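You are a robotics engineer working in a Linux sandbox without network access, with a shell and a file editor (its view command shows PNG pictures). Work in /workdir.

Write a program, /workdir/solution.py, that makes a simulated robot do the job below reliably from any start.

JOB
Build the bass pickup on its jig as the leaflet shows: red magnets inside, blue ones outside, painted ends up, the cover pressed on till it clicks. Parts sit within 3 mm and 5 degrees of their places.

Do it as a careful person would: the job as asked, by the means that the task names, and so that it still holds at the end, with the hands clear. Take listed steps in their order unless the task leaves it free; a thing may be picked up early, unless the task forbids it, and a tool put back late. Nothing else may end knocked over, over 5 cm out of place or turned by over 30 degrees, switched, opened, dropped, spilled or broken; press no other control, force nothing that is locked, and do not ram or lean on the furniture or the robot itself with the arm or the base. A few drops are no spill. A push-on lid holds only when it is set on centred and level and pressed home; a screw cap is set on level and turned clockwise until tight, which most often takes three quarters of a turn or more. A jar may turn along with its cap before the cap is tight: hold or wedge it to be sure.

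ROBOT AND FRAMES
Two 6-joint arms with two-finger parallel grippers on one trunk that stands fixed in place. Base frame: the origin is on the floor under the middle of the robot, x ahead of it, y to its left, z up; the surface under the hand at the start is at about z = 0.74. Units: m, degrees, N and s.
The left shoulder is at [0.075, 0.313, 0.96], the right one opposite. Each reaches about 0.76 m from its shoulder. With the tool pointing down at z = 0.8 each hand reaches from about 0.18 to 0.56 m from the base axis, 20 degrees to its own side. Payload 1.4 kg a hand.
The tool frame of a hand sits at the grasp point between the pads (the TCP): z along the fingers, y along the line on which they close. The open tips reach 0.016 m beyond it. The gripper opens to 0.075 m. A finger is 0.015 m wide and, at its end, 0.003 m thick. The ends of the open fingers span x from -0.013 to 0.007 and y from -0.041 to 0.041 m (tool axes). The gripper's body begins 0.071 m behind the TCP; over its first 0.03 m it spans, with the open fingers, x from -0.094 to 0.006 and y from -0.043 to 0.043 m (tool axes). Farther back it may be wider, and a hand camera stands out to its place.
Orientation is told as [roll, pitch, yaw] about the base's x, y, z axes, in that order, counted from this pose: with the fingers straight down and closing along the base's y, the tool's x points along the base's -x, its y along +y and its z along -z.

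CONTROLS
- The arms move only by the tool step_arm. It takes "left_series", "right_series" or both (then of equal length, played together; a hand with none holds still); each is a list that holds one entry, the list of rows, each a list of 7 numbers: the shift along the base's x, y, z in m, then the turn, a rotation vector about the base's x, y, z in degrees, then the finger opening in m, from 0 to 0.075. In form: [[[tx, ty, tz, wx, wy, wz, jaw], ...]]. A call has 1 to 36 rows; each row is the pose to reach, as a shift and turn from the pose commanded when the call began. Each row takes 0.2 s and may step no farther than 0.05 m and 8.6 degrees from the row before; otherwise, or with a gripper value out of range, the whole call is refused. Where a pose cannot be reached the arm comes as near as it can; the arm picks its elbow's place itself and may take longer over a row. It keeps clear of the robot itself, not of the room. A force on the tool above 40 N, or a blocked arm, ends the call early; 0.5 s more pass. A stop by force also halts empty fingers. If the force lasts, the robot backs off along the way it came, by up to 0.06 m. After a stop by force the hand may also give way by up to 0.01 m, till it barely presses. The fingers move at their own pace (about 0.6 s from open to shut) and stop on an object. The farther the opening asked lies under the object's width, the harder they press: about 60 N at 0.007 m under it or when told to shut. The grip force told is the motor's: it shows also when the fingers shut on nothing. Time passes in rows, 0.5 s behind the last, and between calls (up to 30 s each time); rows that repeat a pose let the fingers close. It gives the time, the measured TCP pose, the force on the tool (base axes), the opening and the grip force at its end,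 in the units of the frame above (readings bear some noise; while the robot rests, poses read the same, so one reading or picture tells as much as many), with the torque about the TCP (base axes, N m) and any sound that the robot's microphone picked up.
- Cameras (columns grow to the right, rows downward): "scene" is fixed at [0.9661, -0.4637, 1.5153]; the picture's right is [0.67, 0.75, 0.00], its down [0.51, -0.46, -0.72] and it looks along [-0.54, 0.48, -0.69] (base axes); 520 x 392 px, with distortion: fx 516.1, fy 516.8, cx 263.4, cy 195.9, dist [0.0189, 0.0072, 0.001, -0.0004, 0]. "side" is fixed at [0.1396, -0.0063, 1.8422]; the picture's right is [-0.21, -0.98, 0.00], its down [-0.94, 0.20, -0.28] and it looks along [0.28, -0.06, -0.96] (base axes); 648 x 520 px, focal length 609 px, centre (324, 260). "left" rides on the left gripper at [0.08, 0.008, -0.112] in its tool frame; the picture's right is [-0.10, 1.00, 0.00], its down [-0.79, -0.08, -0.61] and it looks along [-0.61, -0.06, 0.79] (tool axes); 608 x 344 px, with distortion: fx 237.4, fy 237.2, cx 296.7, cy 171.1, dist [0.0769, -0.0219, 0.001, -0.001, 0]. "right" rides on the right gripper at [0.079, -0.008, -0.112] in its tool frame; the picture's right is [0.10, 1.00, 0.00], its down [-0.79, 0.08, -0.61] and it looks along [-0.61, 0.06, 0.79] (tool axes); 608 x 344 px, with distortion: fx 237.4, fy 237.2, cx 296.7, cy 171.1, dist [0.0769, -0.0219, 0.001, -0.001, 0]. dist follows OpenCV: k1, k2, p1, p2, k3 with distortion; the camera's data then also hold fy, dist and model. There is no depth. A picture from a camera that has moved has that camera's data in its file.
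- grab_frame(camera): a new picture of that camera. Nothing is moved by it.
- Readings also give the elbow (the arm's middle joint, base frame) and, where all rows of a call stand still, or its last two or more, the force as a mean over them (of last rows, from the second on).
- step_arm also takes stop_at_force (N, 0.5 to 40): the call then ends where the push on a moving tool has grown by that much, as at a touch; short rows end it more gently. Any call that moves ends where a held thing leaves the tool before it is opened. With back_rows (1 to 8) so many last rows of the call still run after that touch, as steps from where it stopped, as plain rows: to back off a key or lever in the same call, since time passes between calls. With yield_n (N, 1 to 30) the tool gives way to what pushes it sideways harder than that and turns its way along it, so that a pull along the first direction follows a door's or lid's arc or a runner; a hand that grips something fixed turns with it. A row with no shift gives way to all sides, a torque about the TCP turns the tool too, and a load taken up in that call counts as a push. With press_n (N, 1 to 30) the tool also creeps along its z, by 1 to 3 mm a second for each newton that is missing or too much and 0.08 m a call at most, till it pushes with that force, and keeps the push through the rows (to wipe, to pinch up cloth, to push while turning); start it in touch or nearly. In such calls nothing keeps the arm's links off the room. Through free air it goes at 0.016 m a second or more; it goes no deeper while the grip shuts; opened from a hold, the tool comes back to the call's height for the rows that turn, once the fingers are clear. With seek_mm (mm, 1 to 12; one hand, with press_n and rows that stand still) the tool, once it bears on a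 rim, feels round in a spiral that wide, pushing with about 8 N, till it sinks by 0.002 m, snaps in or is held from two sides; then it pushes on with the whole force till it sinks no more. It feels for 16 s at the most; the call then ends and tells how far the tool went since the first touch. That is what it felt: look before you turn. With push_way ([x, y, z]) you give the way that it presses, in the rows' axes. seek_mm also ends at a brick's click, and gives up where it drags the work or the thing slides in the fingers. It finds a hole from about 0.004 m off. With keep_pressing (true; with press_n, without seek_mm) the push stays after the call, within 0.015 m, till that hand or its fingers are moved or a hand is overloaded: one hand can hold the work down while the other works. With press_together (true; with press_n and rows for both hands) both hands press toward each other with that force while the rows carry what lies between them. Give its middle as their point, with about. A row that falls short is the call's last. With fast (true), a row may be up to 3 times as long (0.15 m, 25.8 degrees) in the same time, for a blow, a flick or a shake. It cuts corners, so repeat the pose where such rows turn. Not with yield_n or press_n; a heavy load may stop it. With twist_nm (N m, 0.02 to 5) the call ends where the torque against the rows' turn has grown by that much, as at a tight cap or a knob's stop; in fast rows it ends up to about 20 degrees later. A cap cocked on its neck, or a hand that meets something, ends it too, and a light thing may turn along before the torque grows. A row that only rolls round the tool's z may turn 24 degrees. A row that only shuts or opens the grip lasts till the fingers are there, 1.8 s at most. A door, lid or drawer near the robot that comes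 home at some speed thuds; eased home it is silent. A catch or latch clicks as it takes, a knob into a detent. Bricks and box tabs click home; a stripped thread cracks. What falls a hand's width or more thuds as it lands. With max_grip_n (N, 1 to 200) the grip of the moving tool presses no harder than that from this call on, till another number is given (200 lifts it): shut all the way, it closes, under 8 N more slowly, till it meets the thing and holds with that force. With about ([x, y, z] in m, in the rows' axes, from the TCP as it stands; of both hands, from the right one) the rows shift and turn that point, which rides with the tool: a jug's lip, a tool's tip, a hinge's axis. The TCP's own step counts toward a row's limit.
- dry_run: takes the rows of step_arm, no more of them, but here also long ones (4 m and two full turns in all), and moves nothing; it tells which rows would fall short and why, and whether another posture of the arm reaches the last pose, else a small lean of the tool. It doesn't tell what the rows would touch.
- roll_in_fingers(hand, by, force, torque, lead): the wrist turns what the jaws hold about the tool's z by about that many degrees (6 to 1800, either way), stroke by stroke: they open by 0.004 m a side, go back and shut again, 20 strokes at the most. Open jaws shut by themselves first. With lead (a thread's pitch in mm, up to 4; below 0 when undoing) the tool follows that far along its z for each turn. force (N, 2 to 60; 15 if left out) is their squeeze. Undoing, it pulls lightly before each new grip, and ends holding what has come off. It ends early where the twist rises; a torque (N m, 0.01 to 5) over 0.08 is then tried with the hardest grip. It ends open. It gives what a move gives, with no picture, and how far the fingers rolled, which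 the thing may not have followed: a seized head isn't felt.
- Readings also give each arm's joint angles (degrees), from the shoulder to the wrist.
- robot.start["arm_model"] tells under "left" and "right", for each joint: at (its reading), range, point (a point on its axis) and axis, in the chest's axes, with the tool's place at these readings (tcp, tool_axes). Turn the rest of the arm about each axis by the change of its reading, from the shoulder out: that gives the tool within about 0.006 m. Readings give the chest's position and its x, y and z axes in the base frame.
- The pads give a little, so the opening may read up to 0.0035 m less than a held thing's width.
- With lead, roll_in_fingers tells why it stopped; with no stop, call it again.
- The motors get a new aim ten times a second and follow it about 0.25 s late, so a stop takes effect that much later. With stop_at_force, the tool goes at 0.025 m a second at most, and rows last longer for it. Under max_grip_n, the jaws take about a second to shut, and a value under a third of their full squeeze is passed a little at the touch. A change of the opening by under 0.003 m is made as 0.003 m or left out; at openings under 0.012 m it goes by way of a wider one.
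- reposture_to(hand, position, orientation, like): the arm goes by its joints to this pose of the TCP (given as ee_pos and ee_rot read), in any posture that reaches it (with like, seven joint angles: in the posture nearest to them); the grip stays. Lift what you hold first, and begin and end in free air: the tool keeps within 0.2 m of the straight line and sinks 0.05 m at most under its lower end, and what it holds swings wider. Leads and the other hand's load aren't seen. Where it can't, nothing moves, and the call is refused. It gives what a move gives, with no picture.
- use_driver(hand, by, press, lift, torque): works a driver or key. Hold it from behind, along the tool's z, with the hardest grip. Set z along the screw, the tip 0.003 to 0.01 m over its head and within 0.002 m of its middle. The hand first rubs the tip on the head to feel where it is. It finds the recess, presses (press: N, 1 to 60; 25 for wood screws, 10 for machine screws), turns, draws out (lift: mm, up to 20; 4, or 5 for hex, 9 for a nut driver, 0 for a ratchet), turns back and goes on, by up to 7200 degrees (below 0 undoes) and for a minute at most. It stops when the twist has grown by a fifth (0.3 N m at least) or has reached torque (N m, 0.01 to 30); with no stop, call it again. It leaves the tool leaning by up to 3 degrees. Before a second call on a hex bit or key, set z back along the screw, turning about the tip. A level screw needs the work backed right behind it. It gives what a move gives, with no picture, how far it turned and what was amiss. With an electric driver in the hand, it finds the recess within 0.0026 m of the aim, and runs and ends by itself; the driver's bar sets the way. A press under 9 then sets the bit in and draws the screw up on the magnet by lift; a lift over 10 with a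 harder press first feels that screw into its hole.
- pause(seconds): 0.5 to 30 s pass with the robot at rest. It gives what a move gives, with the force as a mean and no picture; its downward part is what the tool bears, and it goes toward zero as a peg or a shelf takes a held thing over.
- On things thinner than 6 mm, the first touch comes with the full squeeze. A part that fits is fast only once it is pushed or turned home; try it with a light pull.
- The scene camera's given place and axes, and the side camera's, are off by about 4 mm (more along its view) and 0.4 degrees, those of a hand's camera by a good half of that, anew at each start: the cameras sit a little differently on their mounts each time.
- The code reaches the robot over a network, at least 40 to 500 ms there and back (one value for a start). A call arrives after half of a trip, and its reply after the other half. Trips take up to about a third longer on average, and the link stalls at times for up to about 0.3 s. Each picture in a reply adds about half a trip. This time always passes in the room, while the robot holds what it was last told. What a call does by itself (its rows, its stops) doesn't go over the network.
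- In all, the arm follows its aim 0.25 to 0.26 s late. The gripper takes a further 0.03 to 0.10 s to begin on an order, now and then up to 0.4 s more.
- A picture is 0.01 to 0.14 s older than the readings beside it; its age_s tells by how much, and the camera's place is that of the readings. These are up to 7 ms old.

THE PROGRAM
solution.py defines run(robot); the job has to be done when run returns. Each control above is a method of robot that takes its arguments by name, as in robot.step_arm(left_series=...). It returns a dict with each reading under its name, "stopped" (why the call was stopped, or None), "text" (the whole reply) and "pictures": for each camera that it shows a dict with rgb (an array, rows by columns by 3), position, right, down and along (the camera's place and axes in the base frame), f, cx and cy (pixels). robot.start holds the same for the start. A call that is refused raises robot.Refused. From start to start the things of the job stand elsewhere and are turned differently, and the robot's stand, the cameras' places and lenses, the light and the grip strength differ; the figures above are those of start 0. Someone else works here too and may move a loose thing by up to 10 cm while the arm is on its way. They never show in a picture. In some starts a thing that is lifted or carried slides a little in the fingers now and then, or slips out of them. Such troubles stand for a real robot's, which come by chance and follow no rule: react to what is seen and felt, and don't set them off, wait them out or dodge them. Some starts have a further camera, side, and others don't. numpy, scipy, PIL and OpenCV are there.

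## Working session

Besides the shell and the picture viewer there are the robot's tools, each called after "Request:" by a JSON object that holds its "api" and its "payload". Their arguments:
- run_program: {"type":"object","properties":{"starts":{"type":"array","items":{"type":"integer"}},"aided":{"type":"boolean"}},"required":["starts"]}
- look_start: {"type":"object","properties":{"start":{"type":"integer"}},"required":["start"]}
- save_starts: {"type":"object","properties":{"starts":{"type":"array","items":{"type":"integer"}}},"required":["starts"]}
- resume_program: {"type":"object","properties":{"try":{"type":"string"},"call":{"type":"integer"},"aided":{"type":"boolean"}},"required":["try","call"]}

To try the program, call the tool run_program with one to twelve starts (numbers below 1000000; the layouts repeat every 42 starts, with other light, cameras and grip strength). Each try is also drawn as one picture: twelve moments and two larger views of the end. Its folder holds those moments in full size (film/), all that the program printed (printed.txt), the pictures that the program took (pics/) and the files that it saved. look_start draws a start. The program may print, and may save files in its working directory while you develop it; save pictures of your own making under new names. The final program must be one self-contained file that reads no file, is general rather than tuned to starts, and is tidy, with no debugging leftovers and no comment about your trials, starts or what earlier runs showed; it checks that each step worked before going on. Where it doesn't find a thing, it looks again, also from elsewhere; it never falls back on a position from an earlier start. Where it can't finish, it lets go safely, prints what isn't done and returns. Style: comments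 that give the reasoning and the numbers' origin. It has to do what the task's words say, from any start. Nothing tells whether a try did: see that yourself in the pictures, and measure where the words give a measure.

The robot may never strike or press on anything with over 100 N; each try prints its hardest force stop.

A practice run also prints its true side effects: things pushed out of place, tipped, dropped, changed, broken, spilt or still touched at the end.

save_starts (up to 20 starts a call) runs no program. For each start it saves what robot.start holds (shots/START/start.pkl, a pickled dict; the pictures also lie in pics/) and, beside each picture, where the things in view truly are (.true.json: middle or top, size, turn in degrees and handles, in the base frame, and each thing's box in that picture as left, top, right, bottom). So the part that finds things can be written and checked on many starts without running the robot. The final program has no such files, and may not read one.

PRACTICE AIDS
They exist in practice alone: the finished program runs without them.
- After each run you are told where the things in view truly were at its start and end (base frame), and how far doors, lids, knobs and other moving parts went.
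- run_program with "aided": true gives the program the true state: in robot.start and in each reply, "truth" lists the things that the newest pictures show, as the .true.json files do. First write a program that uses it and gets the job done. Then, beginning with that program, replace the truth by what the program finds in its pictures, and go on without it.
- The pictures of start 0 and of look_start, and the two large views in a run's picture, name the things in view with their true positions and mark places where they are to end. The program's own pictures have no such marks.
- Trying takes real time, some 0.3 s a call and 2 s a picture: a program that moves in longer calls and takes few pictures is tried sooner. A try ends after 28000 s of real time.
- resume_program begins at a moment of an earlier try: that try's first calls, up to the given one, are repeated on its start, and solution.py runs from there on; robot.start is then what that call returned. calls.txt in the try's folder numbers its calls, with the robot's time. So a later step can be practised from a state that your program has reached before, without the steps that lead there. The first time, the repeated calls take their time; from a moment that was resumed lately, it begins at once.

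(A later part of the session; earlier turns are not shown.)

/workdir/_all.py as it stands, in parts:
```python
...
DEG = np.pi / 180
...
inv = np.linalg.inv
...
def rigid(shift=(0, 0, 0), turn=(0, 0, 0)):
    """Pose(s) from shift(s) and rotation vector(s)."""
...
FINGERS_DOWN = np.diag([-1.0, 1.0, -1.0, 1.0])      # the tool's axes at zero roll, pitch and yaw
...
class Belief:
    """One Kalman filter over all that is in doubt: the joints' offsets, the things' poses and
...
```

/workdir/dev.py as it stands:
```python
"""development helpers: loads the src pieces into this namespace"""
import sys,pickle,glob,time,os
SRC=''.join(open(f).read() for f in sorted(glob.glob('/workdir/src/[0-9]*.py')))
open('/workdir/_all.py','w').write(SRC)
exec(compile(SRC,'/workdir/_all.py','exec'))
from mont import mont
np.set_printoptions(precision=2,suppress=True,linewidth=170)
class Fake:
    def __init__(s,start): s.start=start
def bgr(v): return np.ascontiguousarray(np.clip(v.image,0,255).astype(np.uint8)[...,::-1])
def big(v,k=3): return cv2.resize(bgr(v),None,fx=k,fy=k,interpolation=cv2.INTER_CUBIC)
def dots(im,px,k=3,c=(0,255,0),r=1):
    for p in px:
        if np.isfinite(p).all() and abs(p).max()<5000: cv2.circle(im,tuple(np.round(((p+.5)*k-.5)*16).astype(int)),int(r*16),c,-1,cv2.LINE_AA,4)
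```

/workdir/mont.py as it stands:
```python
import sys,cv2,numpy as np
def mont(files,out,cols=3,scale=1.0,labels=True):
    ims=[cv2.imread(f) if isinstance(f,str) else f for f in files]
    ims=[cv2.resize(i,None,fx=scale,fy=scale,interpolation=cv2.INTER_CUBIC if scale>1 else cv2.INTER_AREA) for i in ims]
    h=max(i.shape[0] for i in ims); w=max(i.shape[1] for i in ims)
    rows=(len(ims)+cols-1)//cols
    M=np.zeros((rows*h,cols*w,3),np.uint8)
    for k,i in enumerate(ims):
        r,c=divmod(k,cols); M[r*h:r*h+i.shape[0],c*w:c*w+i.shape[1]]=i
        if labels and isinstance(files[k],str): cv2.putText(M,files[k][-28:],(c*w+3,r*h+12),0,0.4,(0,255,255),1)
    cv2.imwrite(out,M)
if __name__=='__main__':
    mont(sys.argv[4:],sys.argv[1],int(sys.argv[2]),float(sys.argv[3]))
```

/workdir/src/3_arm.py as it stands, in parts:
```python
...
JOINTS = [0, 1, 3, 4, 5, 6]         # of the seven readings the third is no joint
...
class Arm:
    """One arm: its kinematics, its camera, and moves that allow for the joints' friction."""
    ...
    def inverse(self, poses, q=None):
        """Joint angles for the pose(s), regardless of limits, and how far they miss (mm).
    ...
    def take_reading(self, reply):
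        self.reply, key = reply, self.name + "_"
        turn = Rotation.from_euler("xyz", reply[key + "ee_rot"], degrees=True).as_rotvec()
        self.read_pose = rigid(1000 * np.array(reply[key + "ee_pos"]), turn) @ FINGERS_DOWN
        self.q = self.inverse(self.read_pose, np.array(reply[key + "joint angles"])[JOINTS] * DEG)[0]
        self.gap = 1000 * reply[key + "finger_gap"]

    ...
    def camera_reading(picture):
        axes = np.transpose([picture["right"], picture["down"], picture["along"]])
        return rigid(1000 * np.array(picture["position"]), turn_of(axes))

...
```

```bash
cd /workdir && head -100 runs/015_start0/printed.txt | cut -c1-170
```

```text
[13] survey 
  jig [512.60  -1.80 740.00] -90 0 
  plate board [505.80 213.50 740.00] -85 0 
  magnet board [ 511.50 -216.70  740.00] -90 0 
  baseplate [506.10 282.60 758.80] -175 1 
  coil [ 502.00 -307.50  751.80] -106 2 
  top plate [511.80 211.20 757.80] -176 2 
  cover [476.40 138.40 750.50] -24 0 
  blue magnet [ 515.90 -118.00  740.00] 0 0 
  red magnet [ 465.40 -111.70  740.00] 0 0 
  red magnet [ 481.80 -150.60  745.00] 0 0 
  blue magnet [ 421.70 -297.80  740.00] 0 0
[13] route baseplate left c2.7 lean-20 x-18 z0.6 yaw5
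[18] take baseplate 12.00 [-1.34  0.94 -0.59  0.05  0.19  0.06]
[20] take baseplate 0 [-0.83  0.63 -0.60  0.09  0.19 -0.13]
[22] take again baseplate [-1.07  0.68 -0.97  0.12  0.13 -0.10]
[24] take again baseplate [-1.38  0.48 -0.47  0.15 -0.05 -0.14]
[26] take again baseplate [-1.43  0.44 -0.56  0.16 -0.07 -0.13]
[27] gap 41.40 40.10
[29] hold [ 0.05 -0.10 -0.56 -0.32  0.07 -0.57]
[29] deliver 0.21
[31] over [-0.71 -0.98 34.72  0.03  0.60 -0.03]
[33] near [ 0.35  1.13 19.38  0.41  0.07 -0.32]
[33] thread [ 0.35  1.13  7.88  0.41  0.07 -0.32] miss 2.07 [ 0.00  0.89  0.00 -0.42 -0.04  0.36]
[35] thread [ 2.90  3.37  8.28  1.03 -0.20 -0.09] miss 1.73 [0.00 0.86 0.00 0.32 0.27 0.05]
[37] thread [ 1.41  4.27  7.79  1.26  0.27 -0.05] miss 1.80 [ 0.00  0.84  0.00  0.32 -0.23  0.12]
[39] thread [0.07 1.80 7.22 0.66 0.44 0.01] miss 1.34 [ 0.00  0.82  0.00 -0.25 -0.22  0.04]
[41] thread [0.92 3.25 7.44 0.91 0.30 0.03] miss 0.93 [ 0.00  0.82  0.00  0.11 -0.22  0.02]
[43] thread [1.16 2.75 7.48 0.78 0.20 0.01] miss 0.38 [ 0.00  0.82  0.00  0.05 -0.09  0.01]
[45] threaded [-0.02 -0.01 10.70 -0.07  0.51 -0.04]
[48] near [-0.76  0.12 11.05 -0.33  0.19  0.02]
[48] thread [-0.76  0.12 -0.45 -0.33  0.19  0.02] miss 0.74 [ 0.00 -0.03  0.00 -0.04 -0.22  0.02]
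[50] thread [-0.53 -0.26 -3.69 -0.25  0.19 -0.01] miss 0.97 [ 0.00 -0.41  0.00  0.19 -0.10  0.03]
[52] thread [-0.62 -0.26 -5.83 -0.18  0.16 -0.04] miss 1.80 [ 0.00 -0.65  0.00  0.37 -0.12  0.06]
[54] thread [-0.80 -0.14 -5.93 -0.22  0.17 -0.03] miss 1.90 [ 0.00 -0.66  0.00  0.38 -0.18  0.07]
[56] thread [-0.71 -0.17 -5.85 -0.22  0.18 -0.04] miss 1.86 [ 0.00 -0.66  0.00  0.37 -0.16  0.07]
[58] thread [-0.70 -0.14 -5.80 -0.22  0.16 -0.03] miss 1.87 [ 0.00 -0.65  0.00  0.38 -0.16  0.06]
[60] thread [-0.68 -0.17 -5.79 -0.22  0.17 -0.04] miss 1.85 [ 0.00 -0.65  0.00  0.37 -0.15  0.07]
[64] threaded [-0.73  0.01  6.01 -0.15  0.18 -0.02]
[66] down [ 0.11 -0.14  5.03 -0.09  0.13 -0.06]
[70] left baseplate True [-0.68  0.07  2.13 -0.92  0.17  0.03]
[70] route coil right c1.5 lean-24 x-10 z6.1 yaw74
[75] take coil 22.00 [-2.07 -1.89 -0.19  0.20  0.05 -0.31]
[77] take coil 0 [-1.85 -2.20 -0.33  0.05  0.00 -0.37]
[79] take again coil [-0.39 -1.47  0.66  0.09  0.01 -0.22]
[80] gap 29.20 41.30
[82] hold [ 0.20 -0.07  0.35 -0.01 -0.10  0.15]
[82] deliver 0.08
[84] over [-0.74 -0.67 39.82  0.16  0.11  0.14]
[86] near [ 0.25 -1.95 16.96  0.26  0.06 -0.04]
[86] thread [ 0.25 -1.95  6.46  0.26  0.06 -0.04] miss 0.90 [ 0.00  0.73  0.00 -0.11 -0.24  0.00]
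[88] thread [ 0.01 -3.03  7.40  0.08 -0.05 -0.04] miss 1.52 [ 0.00  0.84  0.00 -0.02 -0.45  0.05]
[90] thread [ 0.51 -2.24  7.55  0.29 -0.14 -0.02] miss 0.83 [ 0.00  0.85  0.00 -0.10 -0.21  0.02]
[92] thread [ 0.84 -2.34  7.84  0.29 -0.16 -0.03] miss 0.53 [ 0.00  0.87  0.00 -0.06 -0.14 -0.01]
[94] thread [ 0.95 -2.44  7.95  0.26 -0.16 -0.04] miss 0.44 [ 0.00  0.88  0.00 -0.03 -0.13 -0.02]
[96] threaded [-0.73  0.97  6.42  1.33  0.29  0.06]
[98] down [-0.43  0.74  0.48  0.78 -0.18 -0.06]
[102] left coil True [ 0.10  0.15 -0.45  0.01 -0.44 -0.10]
[103] route blue magnet right c0.5 lean12 x0 z15.0 yaw120
[107] take blue magnet 31.00 [ 1.19 -4.07 -7.47  0.70 -0.29  0.28]
[109] take blue magnet 0 [ 0.82 -4.62 -6.08  0.97 -0.10 -0.00]
[111] take again blue magnet [ 0.12 -2.92 -1.99  0.50  0.12  0.03]
[113] take again blue magnet [ 0.42 -0.92 -0.78  0.12  0.01  0.01]
[115] take again blue magnet [-0.64 -1.01 -0.93  0.14  0.09 -0.07]
[116] gap 10.30 45.00
[118] hold [ 0.31 -0.20 -0.77  0.07  2.48 -0.00]
[118] deliver 0.40
[122] over [-0.10 -0.95 35.86  0.07 -1.23  0.49]
[124] near [ 0.02 -0.20 15.56  0.09 -0.28  0.01]
[124] thread [ 0.02 -0.20  2.06  0.09 -0.28  0.01] miss 0.96 [ 0.00  0.24  0.00 -0.21  0.00  0.00]
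[126] thread [-0.33  2.36  2.24  0.73 -0.30  0.02] miss 1.57 [0.00 0.25 0.00 0.34 0.00 0.00]
[128] thread [ 0.12 -0.98 -0.91  0.01 -0.41  0.01] miss 0.66 [ 0.00 -0.10  0.00 -0.14  0.01  0.00]
[130] thread [ 0.01  0.28 -2.93  0.31 -0.26  0.03] miss 1.40 [ 0.00 -0.34  0.00  0.30 -0.02  0.00]
[132] thread [ 0.07 -0.94 -5.11  0.09 -0.19  0.07] miss 1.02 [ 0.00 -0.59  0.00  0.22  0.02  0.00]
[134] thread [ 0.14 -0.77 -8.33  0.14 -0.12  0.11] miss 2.47 [ 0.00 -0.97  0.00  0.54 -0.01  0.00]
[136] thread [ 0.27 -1.10 -8.40  0.15 -0.06  0.11] miss 2.14 [ 0.00 -0.97  0.00  0.46 -0.04  0.00]
[140] threaded [-0.22  0.95 12.84  0.97  0.05  0.14]
[143] near [-0.40  0.55 23.43  0.81 -0.01 -0.04]
[143] thread [-0.40  0.55  9.93  0.81 -0.01 -0.04] miss 3.01 [ 0.00  1.14  0.00 -0.65  0.10  0.00]
[145] thread [-1.10  6.91 10.64  2.16  0.07 -0.01] miss 3.01 [0.00 1.20 0.00 0.65 0.04 0.00]
[147] thread [-0.75  3.15  8.66  1.41 -0.05  0.01] miss 0.32 [0.00 0.98 0.00 0.01 0.10 0.00]
[149] threaded [-0.60  1.43 16.11  0.75 -0.13 -0.00]
[152] near [-0.43  0.39 18.48  0.49 -0.15  0.01]
[152] thread [-0.43  0.39  4.98  0.49 -0.15  0.01] miss 1.38 [ 0.00  0.56  0.00 -0.29  0.12  0.00]
[154] thread [-0.74  2.78  2.50  1.08 -0.26  0.03] miss 2.03 [0.00 0.26 0.00 0.44 0.10 0.00]
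[156] thread [-0.25  1.51  2.24  0.80 -0.33  0.03] miss 0.71 [0.00 0.25 0.00 0.15 0.01 0.00]
[158] thread [-0.49  1.64  2.27  0.80 -0.28  0.03] miss 0.94 [0.00 0.24 0.00 0.20 0.08 0.00]
[160] thread [ 0.12 -1.19 -0.33  0.25 -0.31  0.03] miss 1.08 [ 0.00 -0.03  0.00 -0.23  0.02  0.00]
[162] thread [-0.19 -1.20 -0.41  0.30 -0.30  0.03] miss 1.03 [ 0.00 -0.06  0.00 -0.21  0.11  0.00]
[164] thread [-0.48  1.57 -1.69  0.87 -0.22  0.06] miss 2.36 [ 0.00 -0.22  0.00  0.51  0.07  0.00]
[168] threaded [-0.30  1.14 11.46  0.83 -0.07  0.03]
[170] down [-0.15  0.26 10.24  0.60  0.19  0.15]
[174] left blue magnet True [-0.25  0.00 -3.97 -0.61  3.76  0.05]
[174] route red magnet right c1.0 lean-20 x0 z18.0 yaw-0
[178] take red magnet 34.00 [-5.30  2.52 -4.56 -0.68 -0.57  0.11]
[180] take red magnet 0 [-4.06  0.26 -3.33 -0.15 -0.65  0.30]
[182] take again red magnet [ 0.97 -0.18 -1.74  0.02  0.29 -0.02]
[184] take again red magnet [-1.35 -0.33 -0.85 -0.06  0.08 -0.03]
[186] take again red magnet [ 0.37 -0.56  0.41  0.21  0.08 -0.06]
[187] gap 10.40 43.80
```

```bash
cd /workdir && ls runs/015_start0/fits | tr '\n' ' '; python3 mont.py v/m.png 2 0.75 runs/015_start0/fits/{029,045,070,102,124,189}.jpg
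```

```text
002.jpg 004.jpg 006.jpg 009.jpg 011.jpg 013.jpg 016.jpg 018.jpg 020.jpg 022.jpg 024.jpg 026.jpg 029.jpg 031.jpg 033.jpg 035.jpg 037.jpg 039.jpg 041.jpg 043.jpg 045.jpg 048.jpg 050.jpg 052.jpg 054.jpg 056.jpg 058.jpg 060.jpg 062.jpg 064.jpg 066.jpg 070.jpg 073.jpg 075.jpg 077.jpg 079.jpg 082.jpg 084.jpg 086.jpg 088.jpg 090.jpg 092.jpg 094.jpg 096.jpg 098.jpg 102.jpg 103.jpg 105.jpg 107.jpg 109.jpg 111.jpg 113.jpg 115.jpg 118.jpg 122.jpg 124.jpg 126.jpg 128.jpg 130.jpg 132.jpg 134.jpg 136.jpg 138.jpg 140.jpg 143.jpg 145.jpg 147.jpg 149.jpg 152.jpg 154.jpg 156.jpg 158.jpg 160.jpg 162.jpg 164.jpg 166.jpg 168.jpg 170.jpg 174.jpg 176.jpg 178.jpg 180.jpg 182.jpg 184.jpg 186.jpg 189.jpg 
```

View /workdir/v/m.png

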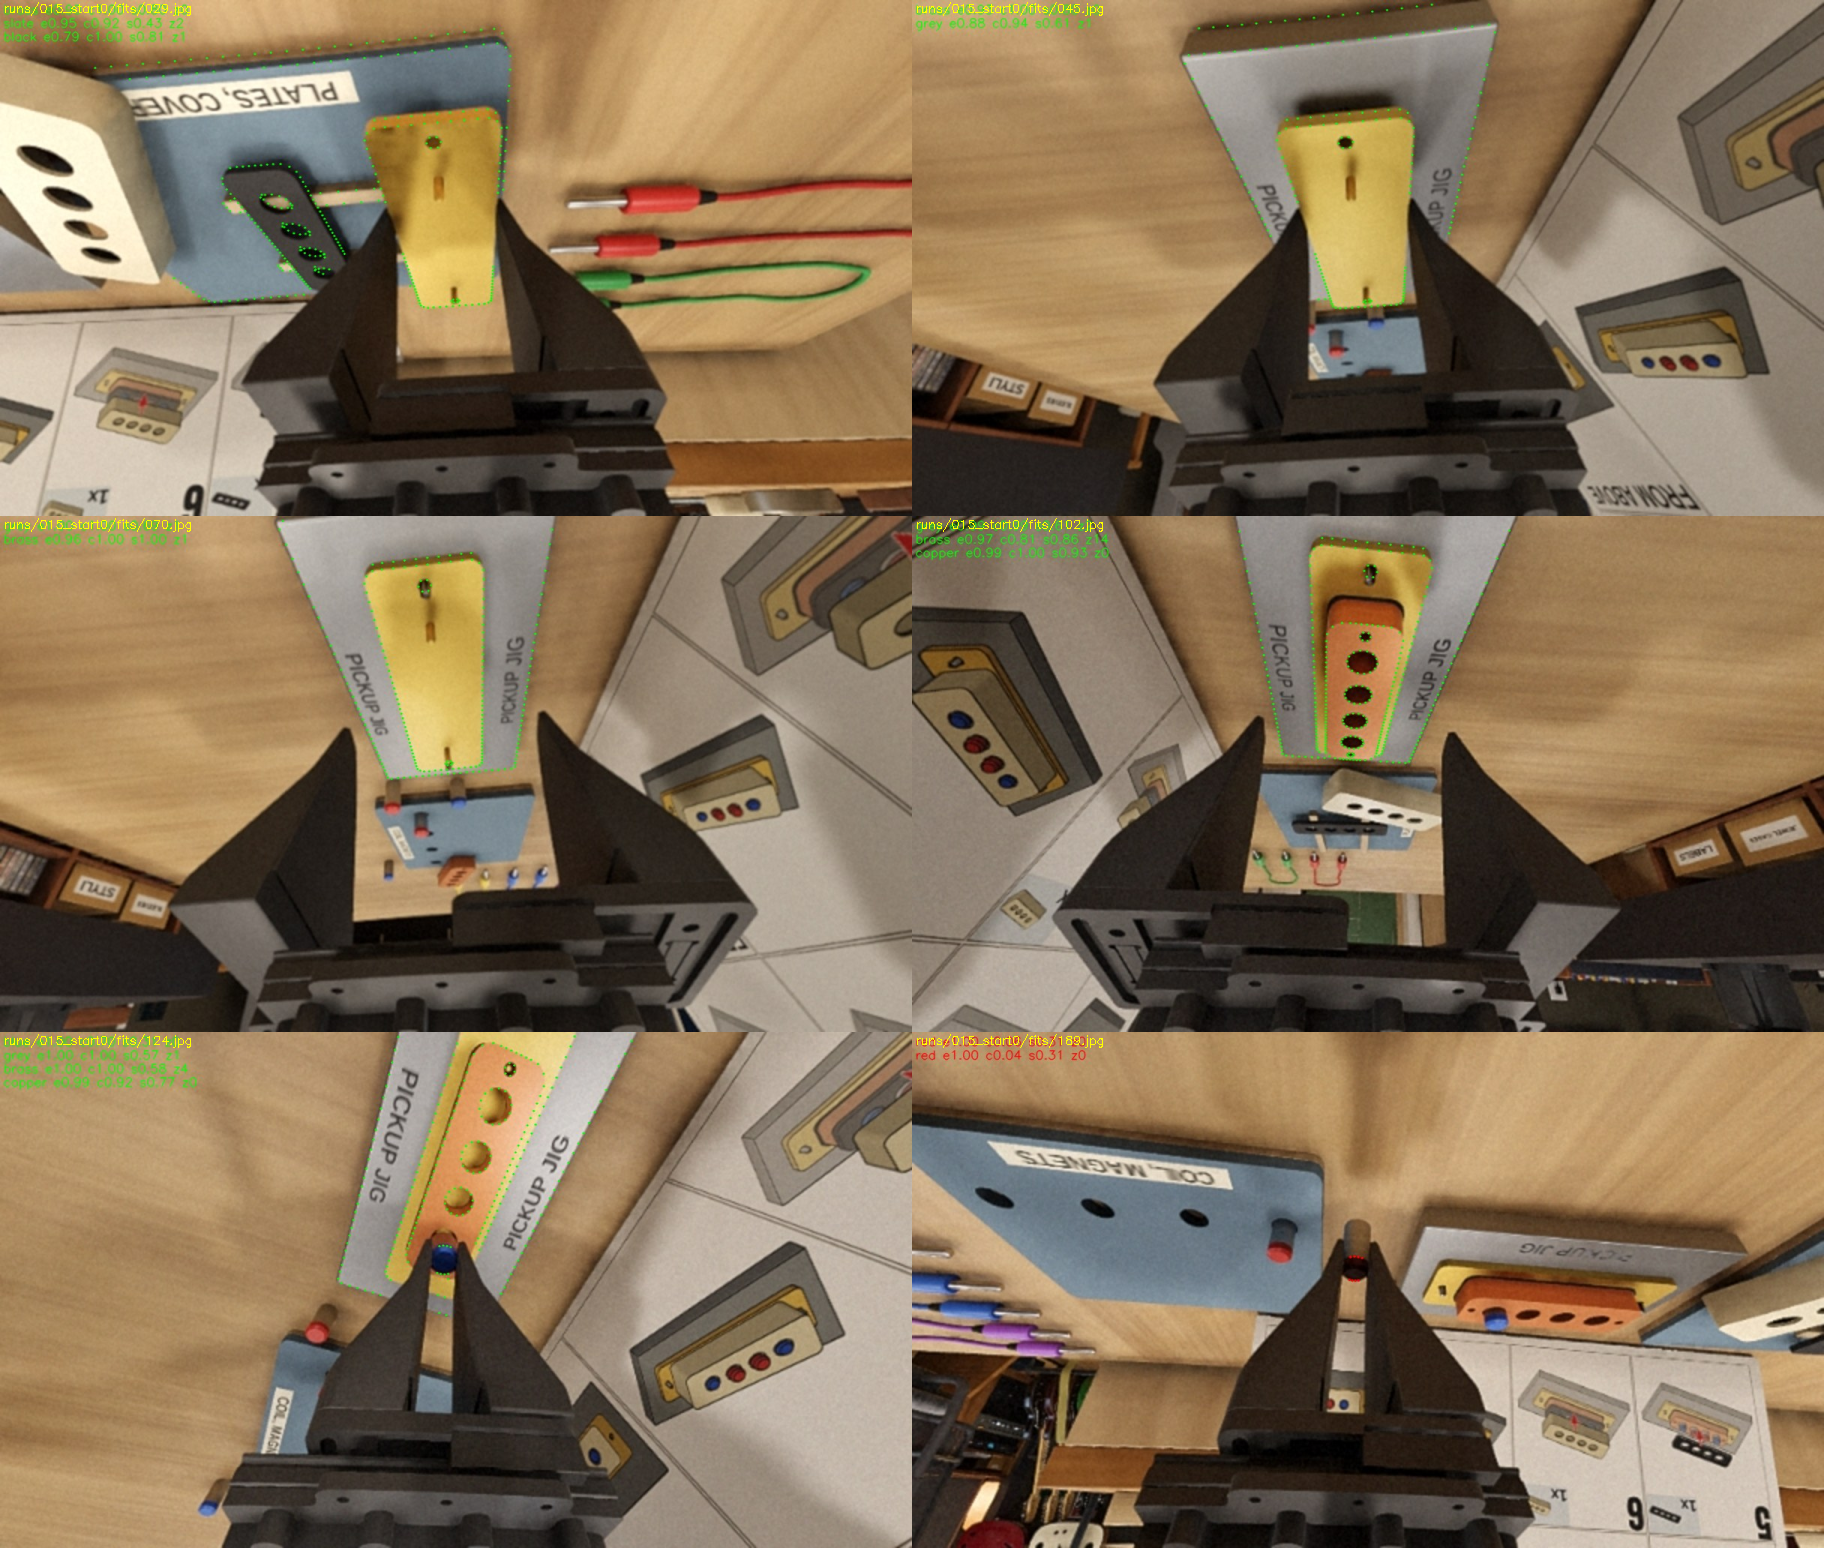

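```bash
cd /workdir && cat > rp.py <<'EOF'
"""log helpers: load(run) -> list of (name, kwargs, reply)"""
from dev import *
def unpack(r):
    r=dict(r);r['pictures']={c:dict(p,rgb=cv2.imdecode(p['rgb'],1)) for c,p in r['pictures'].items()};return r
def load(run):
    return pickle.load(open(glob.glob(f'/workdir/runs/{run}*')[0]+'/log.pkl','rb'))
def moves(run):
    """per step_arm call: index, arm, aims (rows), q before, q after, reply, kwargs"""
    L=load(run);r=Fake(unpack(L[0][2]));B=Belief();A={h:Arm(r,h,B) for h in('left','right')}
    for k,(n,kw,rep) in enumerate(L):
        if n=='reposture_to':
            a=A[kw['hand']];a.take_reading(rep)
            a.command=rigid(1000*np.array(kw['position']),Rotation.from_euler('xyz',kw['orientation'],degrees=True).as_rotvec())@FINGERS_DOWN
        if n!='step_arm':continue
        h='left' if 'left_series' in kw else 'right';a=A[h];rows=np.array(kw[h+'_series'][0])
        P=rigid(turn=rows[:,3:6]*DEG)@a.command;P[:,:3,3]=a.command[:3,3]+rows[:,:3]*1000
        q0=a.q.copy();aims=a.inverse(P)[0];a.take_reading(rep);a.command=P[-1]
        if rep['stopped'] or 'out of reach' in rep['text']:a.command=a.read_pose
        yield k,a,aims,q0,a.q.copy(),rep,kw
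EOF
cat > t18.py <<'EOF'
from rp import *
for k,a,aims,q0,q,rep,kw in moves(sys.argv[1]):
    if int(sys.argv[2])<=k<=int(sys.argv[3]):
        print(k,a.name[0],len(aims),'moved',((q-q0)/DEG).round(1),'aim-q',((aims[-1]-q)/DEG).round(2),'F',rep[a.name+'_wrist_force'],f'g{a.gap:.0f}')
EOF
python3 t18.py 015 0 140 | cut -c1-150
python3 - <<'EOF'
import cv2
a=cv2.imread('/workdir/runs/015_start0/pics/046_left.png') if False else None
import glob
print(sorted(glob.glob('/workdir/runs/015_start0/pics/0[2-7]*left.png'))[:30])
EOF
```

```text
1 l 27 moved [ 69.   19.3 -13.5  -4.5  -1.4  68.7] aim-q [ 0.45  1.13 -0.84 -0.7   0.15  0.35] F [-2.7, 1.7, -1.3] g75
3 l 10 moved [-15.6 -12.3  19.3  -8.6   0.9 -16.1] aim-q [-0.44 -1.65  0.94 -0.84  0.56 -0.61] F [2.2, -1.2, 0.3] g75
5 l 9 moved [-16.7  -1.5   2.4  -0.8  -0.5 -17. ] aim-q [-0.34 -1.44  0.8  -0.73 -0.22 -0.71] F [3.6, 0.0, 0.2] g75
7 l 12 moved [-17.8 -29.6  24.6   4.7   0.9 -18.7] aim-q [-0.59 -0.93  0.8   0.64  0.46 -0.78] F [2.5, 0.4, 0.4] g75
8 r 22 moved [ 56.2  34.  -32.5  -2.3  -0.7  55.8] aim-q [ 0.46  1.48 -1.28 -0.43  0.55  0.66] F [-2.4, -2.0, -0.5] g75
10 r 10 moved [-15.8 -11.9  18.5  -9.7   0.2 -16.7] aim-q [-0.5  -1.65  0.84 -0.67 -0.27 -0.6 ] F [3.1, 2.0, -0.9] g75
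12 r 10 moved [-17.   -2.1   2.7  -1.   -0.5 -17. ] aim-q [-0.45 -1.4   0.68 -0.71 -0.62 -0.63] F [2.6, 0.0, 0.4] g75
14 r 12 moved [-18.1 -28.5  23.    5.8   0.4 -18.1] aim-q [-0.32 -1.15  0.83  0.48  0.53 -0.65] F [1.3, -0.1, 0.8] g75
15 l 17 moved [ 24.7  34.8 -16.  -36.2   2.2  29. ] aim-q [ 0.36  1.16 -0.9  -1.02  0.43  0.7 ] F [-2.5, 1.0, -0.4] g54
17 l 8 moved [ 0.2  4.4  1.8 -7.2 -0.2  0.1] aim-q [ 0.49  1.21  0.88 -1.11 -0.02  0.73] F [0.1, -0.5, 0.2] g54
19 l 6 moved [ 0.1  1.5  0.7 -2.2  0.2  0.2] aim-q [ 0.47  1.15  1.01 -1.28  0.56  0.56] F [-0.3, 1.0, 5.3] g54
21 l 5 moved [-0.  -0.2  0.  -0.  -0.  -0.1] aim-q [ 0.53 -1.35  1.07 -1.39  0.72  0.05] F [2.2, 0.0, -0.5] g54
23 l 5 moved [ 0.   0.   0.2 -0.4  0.1  0.1] aim-q [ 0.53 -0.08  0.88 -1.06  0.76  0.54] F [0.4, -0.1, 1.2] g54
25 l 5 moved [ 0.   0.  -0.   0.   0.1 -0. ] aim-q [ 0.49 -0.06  0.91 -1.08  0.72 -0.02] F [1.0, 0.5, 1.8] g54
27 l 4 moved [-0.1 -0.   0.  -0.1  0.1  0. ] aim-q [ 0.03 -0.06  0.15 -0.14 -0.27 -0.04] F [-0.7, 0.4, 0.1] g41
28 l 8 moved [-0.1 -2.6 -0.9  6.   0.  -0.1] aim-q [ 0.02 -2.46 -1.22 -0.03 -0.17 -0.01] F [0.0, -0.8, -3.9] g41
30 l 25 moved [ 27.5  29.  -57.8  35.2 -19.5 -64.8] aim-q [ 0.27  0.25  0.9  -1.43 -0.92 -0.71] F [1.9, -0.1, -1.1] g41
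32 l 7 moved [-0.3  0.8  1.9 -3.2 -0.3 -0.4] aim-q [-0.35  0.48  1.3  -2.01 -1.09 -0.36] F [0.4, -0.5, -1.0] g41
34 l 3 moved [-0.   0.  -0.1 -0.7  0.   0.4] aim-q [-0.09 -0.82  0.27 -1.35 -0.17  0.56] F [1.1, 0.0, -1.6] g41
36 l 3 moved [ 0.  -0.   0.1 -0.   0.7 -0. ] aim-q [-0.14 -0.93  0.35  0.01  0.2  -0.01] F [1.4, -0.3, -1.7] g41
38 l 3 moved [-0.   0.  -0.   0.7 -0.2 -0. ] aim-q [-0.08 -0.95  0.3  -0.53 -0.96 -0.06] F [-2.1, 0.7, -1.6] g41
40 l 3 moved [ 0.  -0.1  0.3 -0.6  0.   0.1] aim-q [-0.13 -0.8   0.13 -1.36 -1.09 -0.1 ] F [1.5, 0.4, -1.5] g41
42 l 3 moved [-0.   0.1 -0.3  0.3 -0.2 -0.1] aim-q [-0.06 -0.88  0.21 -0.13 -0.91 -0.02] F [0.5, -0.1, -2.7] g41
44 l 3 moved [ 0.   0.9  0.1 -0.1 -0.1  0. ] aim-q [-0.11  0.75  0.25 -0.88 -0.1  -0.04] F [-1.0, 0.5, -0.8] g41
46 l 6 moved [-0.  -0.2 -0.8  1.6 -0.  -0. ] aim-q [-0.09 -2.64 -0.61 -0.05 -0.17 -0.04] F [0.1, 0.4, -3.0] g41
47 l 5 moved [-0.3 -0.2  1.3 -1.9 -0.5 -0. ] aim-q [-0.35 -2.72  0.77 -1.32 -0.81 -0.03] F [4.8, -2.8, -1.8] g41
49 l 3 moved [ 0.1  0.1  0.6 -0.7 -0.  -0. ] aim-q [-0.2  -0.8  -0.84  0.17 -1.08 -0.1 ] F [-0.5, 0.2, -1.7] g41
51 l 3 moved [ 0.   0.   0.4 -0.4 -0.1 -0. ] aim-q [-0.14 -0.86 -0.3   0.6  -0.91 -0.04] F [3.6, -0.7, -2.5] g41
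53 l 3 moved [-0.1 -0.   0.1 -0.1 -0.  -0.1] aim-q [-0.05 -0.88  0.18  0.23 -0.94 -0.01] F [-0.9, 1.1, -1.7] g41
55 l 3 moved [ 0.  -0.   0.  -0.1  0.   0.1] aim-q [-0.12 -0.79  0.06  0.34 -1.06 -0.13] F [-1.9, 1.3, -2.1] g41
57 l 3 moved [-0.  0. -0.  0. -0.  0.] aim-q [-0.12 -0.79  0.05  0.36 -1.05 -0.13] F [-0.9, 0.2, -2.7] g41
59 l 3 moved [-0. -0. -0.  0. -0.  0.] aim-q [-0.12 -0.78  0.05  0.35 -1.07 -0.13] F [-0.4, 1.0, -1.8] g41
61 l 3 moved [-0.   0.2 -0.3  0.3 -0.1 -0. ] aim-q [-0.12 -0.94  0.37  0.1  -1.02 -0.1 ] F [-0.7, 0.1, -2.7] g41
63 l 3 moved [-0.  -0.1  0.1 -0.1  0.1 -0.1] aim-q [-0.08 -2.37  0.29 -0.9  -0.23 -0.01] F [3.6, -2.9, -2.1] g41
65 l 6 moved [ 0.2 -0.1  0.5 -0.6 -0.1  0.1] aim-q [ 0.14 -2.19  1.12 -2.07 -0.84  0.61] F [2.1, -1.7, -1.7] g41
67 l 4 moved [-0.1  0.1 -0.1 -0.4 -0.1  0. ] aim-q [ 0.03 -0.84  0.04 -0.27  0.   -0.06] F [0.8, -0.9, -0.7] g47
68 l 8 moved [-0.  -1.8 -3.9  5.7  0.  -0.1] aim-q [-0.09 -2.21 -0.81  0.5  -0.21  0.  ] F [-0.1, 0.4, -0.6] g47
69 l 4 moved [-0.   0.1 -0.1  0.  -0.  -0. ] aim-q [-0.05 -0.88 -0.03 -0.48 -0.17 -0.04] F [1.0, 0.1, -0.3] g75
71 l 28 moved [-52.6 -66.4  70.1   5.5  17.1  35.5] aim-q [-0.33 -1.02  0.78  0.55  0.76  0.84] F [1.9, 1.2, 0.2] g75
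72 r 19 moved [ 14.6  43.3 -30.4 -14.9 -26.1 -58.7] aim-q [ 0.44  1.14 -0.84 -0.86 -0.94 -0.85] F [-2.9, -0.5, -0.1] g41
74 r 7 moved [ 0.6  2.7  1.7 -5.6 -0.2  0. ] aim-q [ 0.27  1.31  0.57 -0.52 -0.87 -0.78] F [-0.5, -0.6, 0.6] g41
76 r 7 moved [-0.3  2.4  1.1 -3.2  0.1 -0.2] aim-q [-0.28  1.24  0.9  -0.99 -0.93 -0.52] F [0.2, 0.2, 1.9] g41
78 r 5 moved [-0.2 -0.2  0.5 -0.7  0.   0.2] aim-q [-0.4  -1.33  0.57 -0.44 -0.18  0.52] F [0.1, 0.3, 1.6] g41
80 r 4 moved [ 0.1  0.1 -0.1  0.2 -0.  -0.1] aim-q [-0.11 -0.03 -0.11 -0.01 -0.12 -0.1 ] F [-0.7, -0.2, -1.1] g29
81 r 8 moved [ 0.  -2.4 -1.   5.  -0.1  0. ] aim-q [-0.01 -2.2  -1.25  0.65 -0.05 -0.05] F [0.1, 0.4, -2.7] g29
83 r 21 moved [ 37.1  18.  -40.9  12.6   5.   23.1] aim-q [ 0.06  1.21  0.25 -0.8   0.31  0.51] F [0.4, -0.2, 0.5] g29
85 r 7 moved [ 0.1  1.1  3.  -4.4  0.1  0.3] aim-q [ 0.28  0.8   1.02 -1.38  0.45  0.47] F [0.2, -0.5, -0.8] g29
87 r 3 moved [-0.1 -0.2  0.3 -0.4 -0.1  0. ] aim-q [-0.06  0.14 -0.87 -0.4  -1.2  -0.15] F [-2.4, -1.8, -1.2] g29
89 r 3 moved [-0.2  0.1 -0.3  0.4 -0.3 -0.1] aim-q [-0.08 -0.14 -0.54 -0.09 -1.19 -0.15] F [-3.3, -2.1, -1.7] g29
91 r 3 moved [ 0.  -0.1  0.1 -0.1  0.1  0. ] aim-q [-0.19 -0.02 -0.74 -0.61 -1.25 -0.19] F [-3.1, -1.8, -1.0] g29
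93 r 3 moved [-0.   0.1 -0.2  0.1 -0.  -0. ] aim-q [-0.19 -0.07 -0.68 -0.61 -1.17 -0.13] F [-3.3, -1.4, -2.2] g29
95 r 3 moved [-0.   1.3  0.2 -0.2 -0.   0. ] aim-q [-0.16  1.27 -0.86  0.3  -0.3  -0.14] F [-3.3, -1.6, -1.1] g29
97 r 6 moved [ 0.3 -0.7  2.5 -2.6  0.2  0.2] aim-q [ 0.11 -2.22  1.2  -1.68  0.59  0.38] F [2.9, 2.5, 0.0] g29
99 r 4 moved [-0.2  0.  -0.2 -0.2 -0.1 -0.1] aim-q [ 0.01 -0.   -0.65  0.47 -0.21 -0.08] F [-3.3, -0.3, 0.5] g34
100 r 8 moved [-0.1 -1.8 -3.5  5.6  0.  -0. ] aim-q [-0.11 -1.83 -1.41  1.05 -0.34 -0.04] F [-0.6, -0.5, -1.2] g34
101 r 4 moved [-0.1  0.1 -0.2  0.1 -0.1 -0.1] aim-q [-0.12 -0.41 -0.36 -0.02 -0.19 -0.03] F [2.4, 0.3, -0.2] g75
104 r 13 moved [  1.7  -6.1  12.8   4.3  32.5 -30.6] aim-q [ 0.48 -1.9   0.79  0.74  0.9  -0.69] F [3.3, 1.6, -0.4] g24
106 r 7 moved [ 0.7  1.   1.6 -2.3  0.7 -0.2] aim-q [ 0.48  1.23  1.08 -1.14  1.06 -0.69] F [-0.9, 0.1, 2.0] g24
108 r 9 moved [ 0.   2.6  2.7 -5.6  0.2 -0.3] aim-q [ 0.14  1.68  0.4  -0.4   0.91 -0.36] F [0.5, 1.0, 1.5] g24
110 r 5 moved [ 0.   0.6 -0.  -0.   0.2  0.3] aim-q [ 0.08  1.38  0.43 -0.26  0.61  0.58] F [-1.0, -0.5, 0.2] g24
112 r 5 moved [-0.3 -0.1  0.2  0.1 -0.1 -0.1] aim-q [-0.15 -1.11  0.12  0.32 -0.72  0.06] F [1.9, 1.0, -0.1] g24
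114 r 5 moved [ 0.2 -0.1  0.1 -0.1  0.   0. ] aim-q [ 0.3  -1.09 -0.05 -0.26  0.02  0.64] F [1.1, 0.1, -0.2] g24
116 r 4 moved [-0.   0.2 -0.2  0.4 -0.   0.1] aim-q [ 0.15  0.09 -0.66  0.12  0.09 -0.01] F [-2.9, -1.0, 0.0] g10
117 r 8 moved [-0.1 -2.5 -1.1  4.4 -0.  -0. ] aim-q [ 0.11 -1.76 -1.26  0.91  0.01 -0.02] F [0.8, 0.5, -1.7] g10
119 r 21 moved [ -4.    1.2 -14.8  12.6 -10.4  88.7] aim-q [-0.36  1.16 -0.68  0.44 -0.75  2.09] F [-3.5, -2.7, -0.5] g10
120 r 19 moved [ -4.    5.3  -9.9   3.4 -10.6  94.5] aim-q [-0.5   0.61  0.42 -0.05 -1.17  2.09] F [-3.0, -0.6, -1.4] g10
121 r 4 moved [-0.2  0.5  2.4 -2.7 -0.5  3.6] aim-q [-0.36  0.37  0.81 -0.85 -0.88  0.62] F [0.7, 1.7, 0.3] g10
123 r 6 moved [-0.4  0.2  4.6 -4.9 -1.   0.2] aim-q [-0.41  0.56  0.27 -0.56 -1.03  0.61] F [2.5, -0.3, 0.5] g10
125 r 3 moved [ 0.1  0.1 -0.3 -0.5 -0.   0. ] aim-q [-0.02 -0.92  0.66 -0.85 -0.14  0.01] F [2.8, 0.2, -0.9] g10
127 r 3 moved [ 0.1 -0.1  0.8 -0.   0.  -0.1] aim-q [ 0.03 -1.1   0.2   0.38 -0.09  0.08] F [4.7, 1.3, -0.3] g10
129 r 3 moved [ 0.   0.1  0.3 -0.6  0.   0.1] aim-q [ 0.08 -1.1   0.46 -0.73 -0.11 -0.01] F [3.3, 1.3, 1.0] g10
131 r 3 moved [ 0.   0.   0.5 -0.2 -0.  -0. ] aim-q [ 0.03 -1.1   0.37  0.58 -0.12 -0.03] F [2.9, 1.0, -0.9] g10
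133 r 3 moved [ 0.1 -0.1  0.9 -0.9  0.   0.1] aim-q [ 0.03 -0.99 -0.06  1.23 -0.16 -0.09] F [4.7, 2.0, -0.4] g10
135 r 3 moved [-0.   0.   0.1  0.  -0.  -0.1] aim-q [ 0.08 -0.87  0.32  0.87 -0.15 -0.03] F [2.2, 0.1, -0.9] g10
137 r 3 moved [-0.   0.1 -0.2  0.1 -0.1 -0. ] aim-q [ 0.09 -1.17  1.01  0.52 -0.07 -0.  ] F [3.6, 1.1, -1.6] g10
139 r 3 moved [ 0.  -1.5  1.  -0.6  0.1  0. ] aim-q [ 0.06 -1.5  -0.1  -0.05 -0.2  -0.05] F [3.4, 1.1, -0.8] g10
['/workdir/runs/015_start0/pics/021_left.png', '/workdir/runs/015_start0/pics/024_left.png', '/workdir/runs/015_start0/pics/026_left.png', '/workdir/runs/015_start0/pics/029_left.png', '/workdir/runs/015_start0/pics/031_left.png', '/workdir/runs/015_start0/pics/034_left.png', '/workdir/runs/015_start0/pics/037_left.png', '/workdir/runs/015_start0/pics/041_left.png', '/workdir/runs/015_start0/pics/043_left.png', '/workdir/runs/015_start0/pics/046_left.png', '/workdir/runs/015_start0/pics/048_left.png', '/workdir/runs/015_start0/pics/050_left.png', '/workdir/runs/015_start0/pics/053_left.png', '/workdir/runs/015_start0/pics/055_left.png', '/workdir/runs/015_start0/pics/057_left.png', '/workdir/runs/015_start0/pics/061_left.png', '/workdir/runs/015_start0/pics/063_left.png', '/workdir/runs/015_start0/pics/066_left.png', '/workdir/runs/015_start0/pics/068_left.png', '/workdir/runs/015_start0/pics/070_left.png', '/workdir/runs/015_start0/pics/073_left.png', '/workdir/runs/015_start0/pics/075_left.png', '/workdir/runs/015_start0/pics/077_left.png']
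```

```bash
cd /workdir && cat > t19.py <<'EOF'
from rp import *
L=load(sys.argv[1]);r=Fake(unpack(L[0][2]));B=Belief();A={h:Arm(r,h,B) for h in('left','right')}
print(L[125][2]['text'][:1500]);print({k:v for k,v in L[126][2].items() if k not in('pictures','text')}, L[126][2]['text'][:400]);print({k:v for k,v in L[126][2]['pictures']['right'].items() if k!='rgb'})
for k,(n,kw,rep) in enumerate(L):
    if not int(sys.argv[2])<=k<=int(sys.argv[3]):continue
    if n=='step_arm':
        a=A['left' if 'left_series' in kw else 'right'];a.take_reading(rep);j=np.array(rep[a.name+'_joint angles'])[JOINTS]
        print(k,j,'ik-read',(a.q/DEG-j).round(2),end=' ')
    if n=='grab_frame':
        P=a.camera_reading(rep['pictures'][a.name])@inv(a.told_mount)
        print('cam-read',(a.inverse(P,a.q)[0]/DEG-j).round(2),(P-a.read_pose)[:3,3].round(2))
EOF
python3 t19.py 015 106 150 | cut -c1-700
```

```text
t: 225.3
left_ee_pos: [0.2664, 0.407, 0.9485]
left_ee_rot: [0.8, -2.6, -0.5]
left_wrist_force: [1.4, -0.1, -0.5]
left_mean force: [1.07, 0.13, 0.23]
left_moment: [0.01, -0.03, -0.05]
left_finger_gap: 0.0751
left_grip_force: 0.0
left_joint angles: [-23.2, -2.1, 0.0, 113.4, 65.9, 89.7, -23.7]
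left_elbow: [0.0701, 0.304, 1.224]
right_ee_pos: [0.5216, -0.0239, 0.815]
right_ee_rot: [3.1, 11.4, -73.4]
right_wrist_force: [2.8, 0.2, -0.9]
right_mean force: [2.24, 1.11, -0.35]
right_moment: [0.0, 0.0, 0.03]
right_finger_gap: 0.0104
right_grip_force: 45.8
right_joint angles: [22.9, 64.8, 0.0, 45.6, 65.1, 79.1, 97.0]
right_elbow: [0.2991, -0.1991, 1.0721]
right joints allow a turn about the tool's z of: [20.0, -20.0]
chest position: [-0.0, -0.0002, 0.9599]
chest axes: [[1.0, 0.0, 0.0], [0.0, 1.0, 0.0], [0.0, 0.0, 1.0]]
{'stopped': None, 'taken': ''} taken
{'position': array([0.49, 0.03, 0.94]), 'right': array([0.93, 0.37, 0.07]), 'down': array([ 0.3 , -0.84,  0.45]), 'along': array([ 0.23, -0.4 , -0.89]), 'f': 237.4, 'cx': 296.7, 'cy': 171.1, 'fy': 237.2, 'dist': array([ 0.08, -0.02,  0.  , -0.  ,  0.  ]), 'model': 'radial', 'age_s': 0.119}
106 [ 31.5  57.   61.6  57.9 101.2 -89.9] ik-read [ 0.06  0.05 -0.08  0.13  0.03  0.07] cam-read [ 0.16  0.37 -0.69  0.52  0.12  0.13] [0.37 1.01 0.12]
108 [ 31.5  59.7  64.2  52.5 101.4 -90.1] ik-read [ 0.07 -0.01  0.04 -0.08  0.01 -0.07] cam-read [ 0.18  0.31 -0.59  0.38  0.04  0.08] [ 0.08  1.1  -0.  ]
110 [ 31.5  60.3  64.2  52.4 101.6 -89.9] ik-read [ 0.08 -0.01  0.01  0.    0.03  0.03] cam-read [ 0.16  0.34 -0.63  0.41  0.05  0.07] [ 0.38  0.98 -0.2 ]
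112 [ 31.3  60.1  64.5  52.5 101.5 -90. ] ik-read [ 0.02  0.09 -0.06  0.03  0.02  0.04] cam-read [ 0.12  0.42 -0.69  0.46  0.05  0.12] [ 0.3   1.04 -0.01]
114 [ 31.6  60.1  64.5  52.5 101.5 -89.9] ik-read [-0.03 -0.04  0.08 -0.07  0.02 -0.03] cam-read [ 0.12  0.37 -0.72  0.46  0.11  0.1 ] [0.36 1.43 0.04]
116 [ 31.5  60.1  64.6  52.7 101.5 -89.9] ik-read [ 0.07  0.11 -0.19  0.16  0.02  0.04] 117 [ 31.4  57.6  63.4  57.2 101.5 -90. ] ik-read [ 0.06  0.07 -0.04  0.03  0.01  0.09] cam-read [ 0.14  0.35 -0.58  0.36  0.1   0.1 ] [0.5  0.77 0.08]
119 [27.5 58.8 48.7 69.8 91.1 -1.3] ik-read [-0.01  0.02 -0.12  0.08  0.04  0.08] 120 [23.4 64.1 38.8 73.2 80.5 93.3] ik-read [ 0.06  0.06 -0.16  0.12  0.09 -0.04] 121 [23.2 64.5 41.3 70.5 80.  96.9] ik-read [ 0.02  0.14 -0.21  0.11  0.05 -0.04] cam-read [ 0.08 -0.45  1.06 -0.68  0.08  0.08] [-0.96  0.04 -0.55]
123 [22.8 64.9 45.6 65.8 79.1 97. ] ik-read [ 0.04 -0.03  0.1  -0.07 -0.05  0.03] cam-read [ 0.09 -0.32  0.66 -0.55 -0.02  0.11] [-0.09  0.44  0.03]
125 [22.9 64.8 45.6 65.1 79.1 97. ] ik-read [ 0.04  0.13 -0.18  0.14 -0.07  0.07] cam-read [ 0.11 -0.45  0.97 -0.58  0.05  0.1 ] [-0.91 -0.09 -0.13]
127 [23.  64.9 46.1 65.2 79.1 97. ] ik-read [ 0.01 -0.02  0.08  0.04 -0.05 -0.  ] cam-read [ 0.1  -0.5   0.98 -0.52  0.06  0.11] [-0.76  0.21  0.11]
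129 [23.  64.9 46.6 64.5 79.1 97. ] ik-read [ 0.05  0.03 -0.16  0.12 -0.01  0.1 ] cam-read [ 0.09 -0.48  0.89 -0.58  0.03  0.09] [-0.82 -0.03 -0.19]
131 [23.1 64.9 47.1 64.2 79.  97. ] ik-read [ 0.    0.05 -0.17  0.2   0.06  0.09] cam-read [ 0.06 -0.43  0.82 -0.46  0.1   0.11] [-0.8   0.1  -0.15]
133 [23.1 64.9 47.7 63.5 79.  97.1] ik-read [ 0.06 -0.01  0.09 -0.02  0.08  0.07] cam-read [ 0.07 -0.31  0.69 -0.43  0.1   0.01] [-0.34 -0.13 -0.05]
135 [23.1 64.9 47.9 63.5 79.  97.1] ik-read [ 0.02  0.   -0.02 -0.01  0.06  0.01] cam-read [ 0.05 -0.48  0.94 -0.59  0.07  0.01] [-0.91 -0.09  0.02]
137 [23.1 64.9 47.8 63.5 79.  97.1] ik-read [-0.    0.12 -0.16  0.11 -0.04 -0.01] cam-read [ 0.06 -0.45  0.93 -0.58  0.07  0.01] [-0.88 -0.13  0.02]
139 [23.1 63.6 48.5 63.1 79.  97.1] ik-read [ 0.03 -0.08  0.15 -0.08  0.08  0.04] cam-read [ 0.08 -0.44  0.81 -0.47  0.1   0.07] [-0.71  0.14  0.16]
141 [23.1 62.4 48.1 64.5 79.  97.1] ik-read [ 0.    0.13 -0.19  0.16 -0.01 -0.07] 142 [23.2 63.2 47.2 65.2 79.1 97.3] ik-read [-0.02  0.01 -0.01 -0.06 -0.05  0.01] cam-read [ 0.05 -0.41  0.79 -0.54  0.01  0.09] [-0.83  0.16  0.  ]
144 [23.1 63.2 46.9 64.  79.1 97.3] ik-read [ 0.    0.05 -0.09  0.01  0.02  0.02] cam-read [ 0.09 -0.42  0.81 -0.56  0.11  0.07] [-0.85  0.22  0.02]
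146 [23.1 63.2 47.4 64.  79.1 97.3] ik-read [ 0.04 -0.14  0.21 -0.13 -0.03  0.07] cam-read [ 0.1  -0.49  0.9  -0.27  0.04  0.05] [-1.79 -0.3  -0.17]
148 [23.2 63.9 47.5 64.1 79.  97.3] ik-read [-0.03  0.04 -0.02  0.02  0.05  0.  ] cam-read [ 0.05 -0.36  0.71 -0.41  0.12  0.08] [-0.8   0.25  0.21]
150 [23.1 63.6 46.3 66.  79.1 97.3] ik-read [ 0.02  0.06 -0.17  0.15 -0.09 -0.02] 
```

```bash
cd /workdir && cat > crop.py <<'EOF'
"""crop.py run cols zoom call:x0,y0,x1,y1 ... -> v/m.png (raw pictures from the log)"""
from rp import *
L=load(sys.argv[1]);ims=[];z=float(sys.argv[3]);box=None
for a in sys.argv[4:]:
    k=a.split(':')[0];box=list(map(int,a.split(':')[1].split(','))) if ':' in a else box
    p=list(unpack(L[int(k)][2])['pictures'].values())[0];im=p['rgb'][...,::-1]
    if box:im=im[box[1]:box[3],box[0]:box[2]]
    im=cv2.resize(np.ascontiguousarray(im),None,fx=z,fy=z,interpolation=cv2.INTER_CUBIC);cv2.putText(im,k,(2,12),0,.45,(0,255,255),1);ims.append(im)
mont(ims,'v/m.png',int(sys.argv[2]),1)
EOF
python3 crop.py 015 5 3.5 115:260,110,330,185 118 122 189 186 45:235,55,335,130 70:235,10,335,85 102:255,0,355,75 174:250,110,350,185 170
```

```text
(no output)
```

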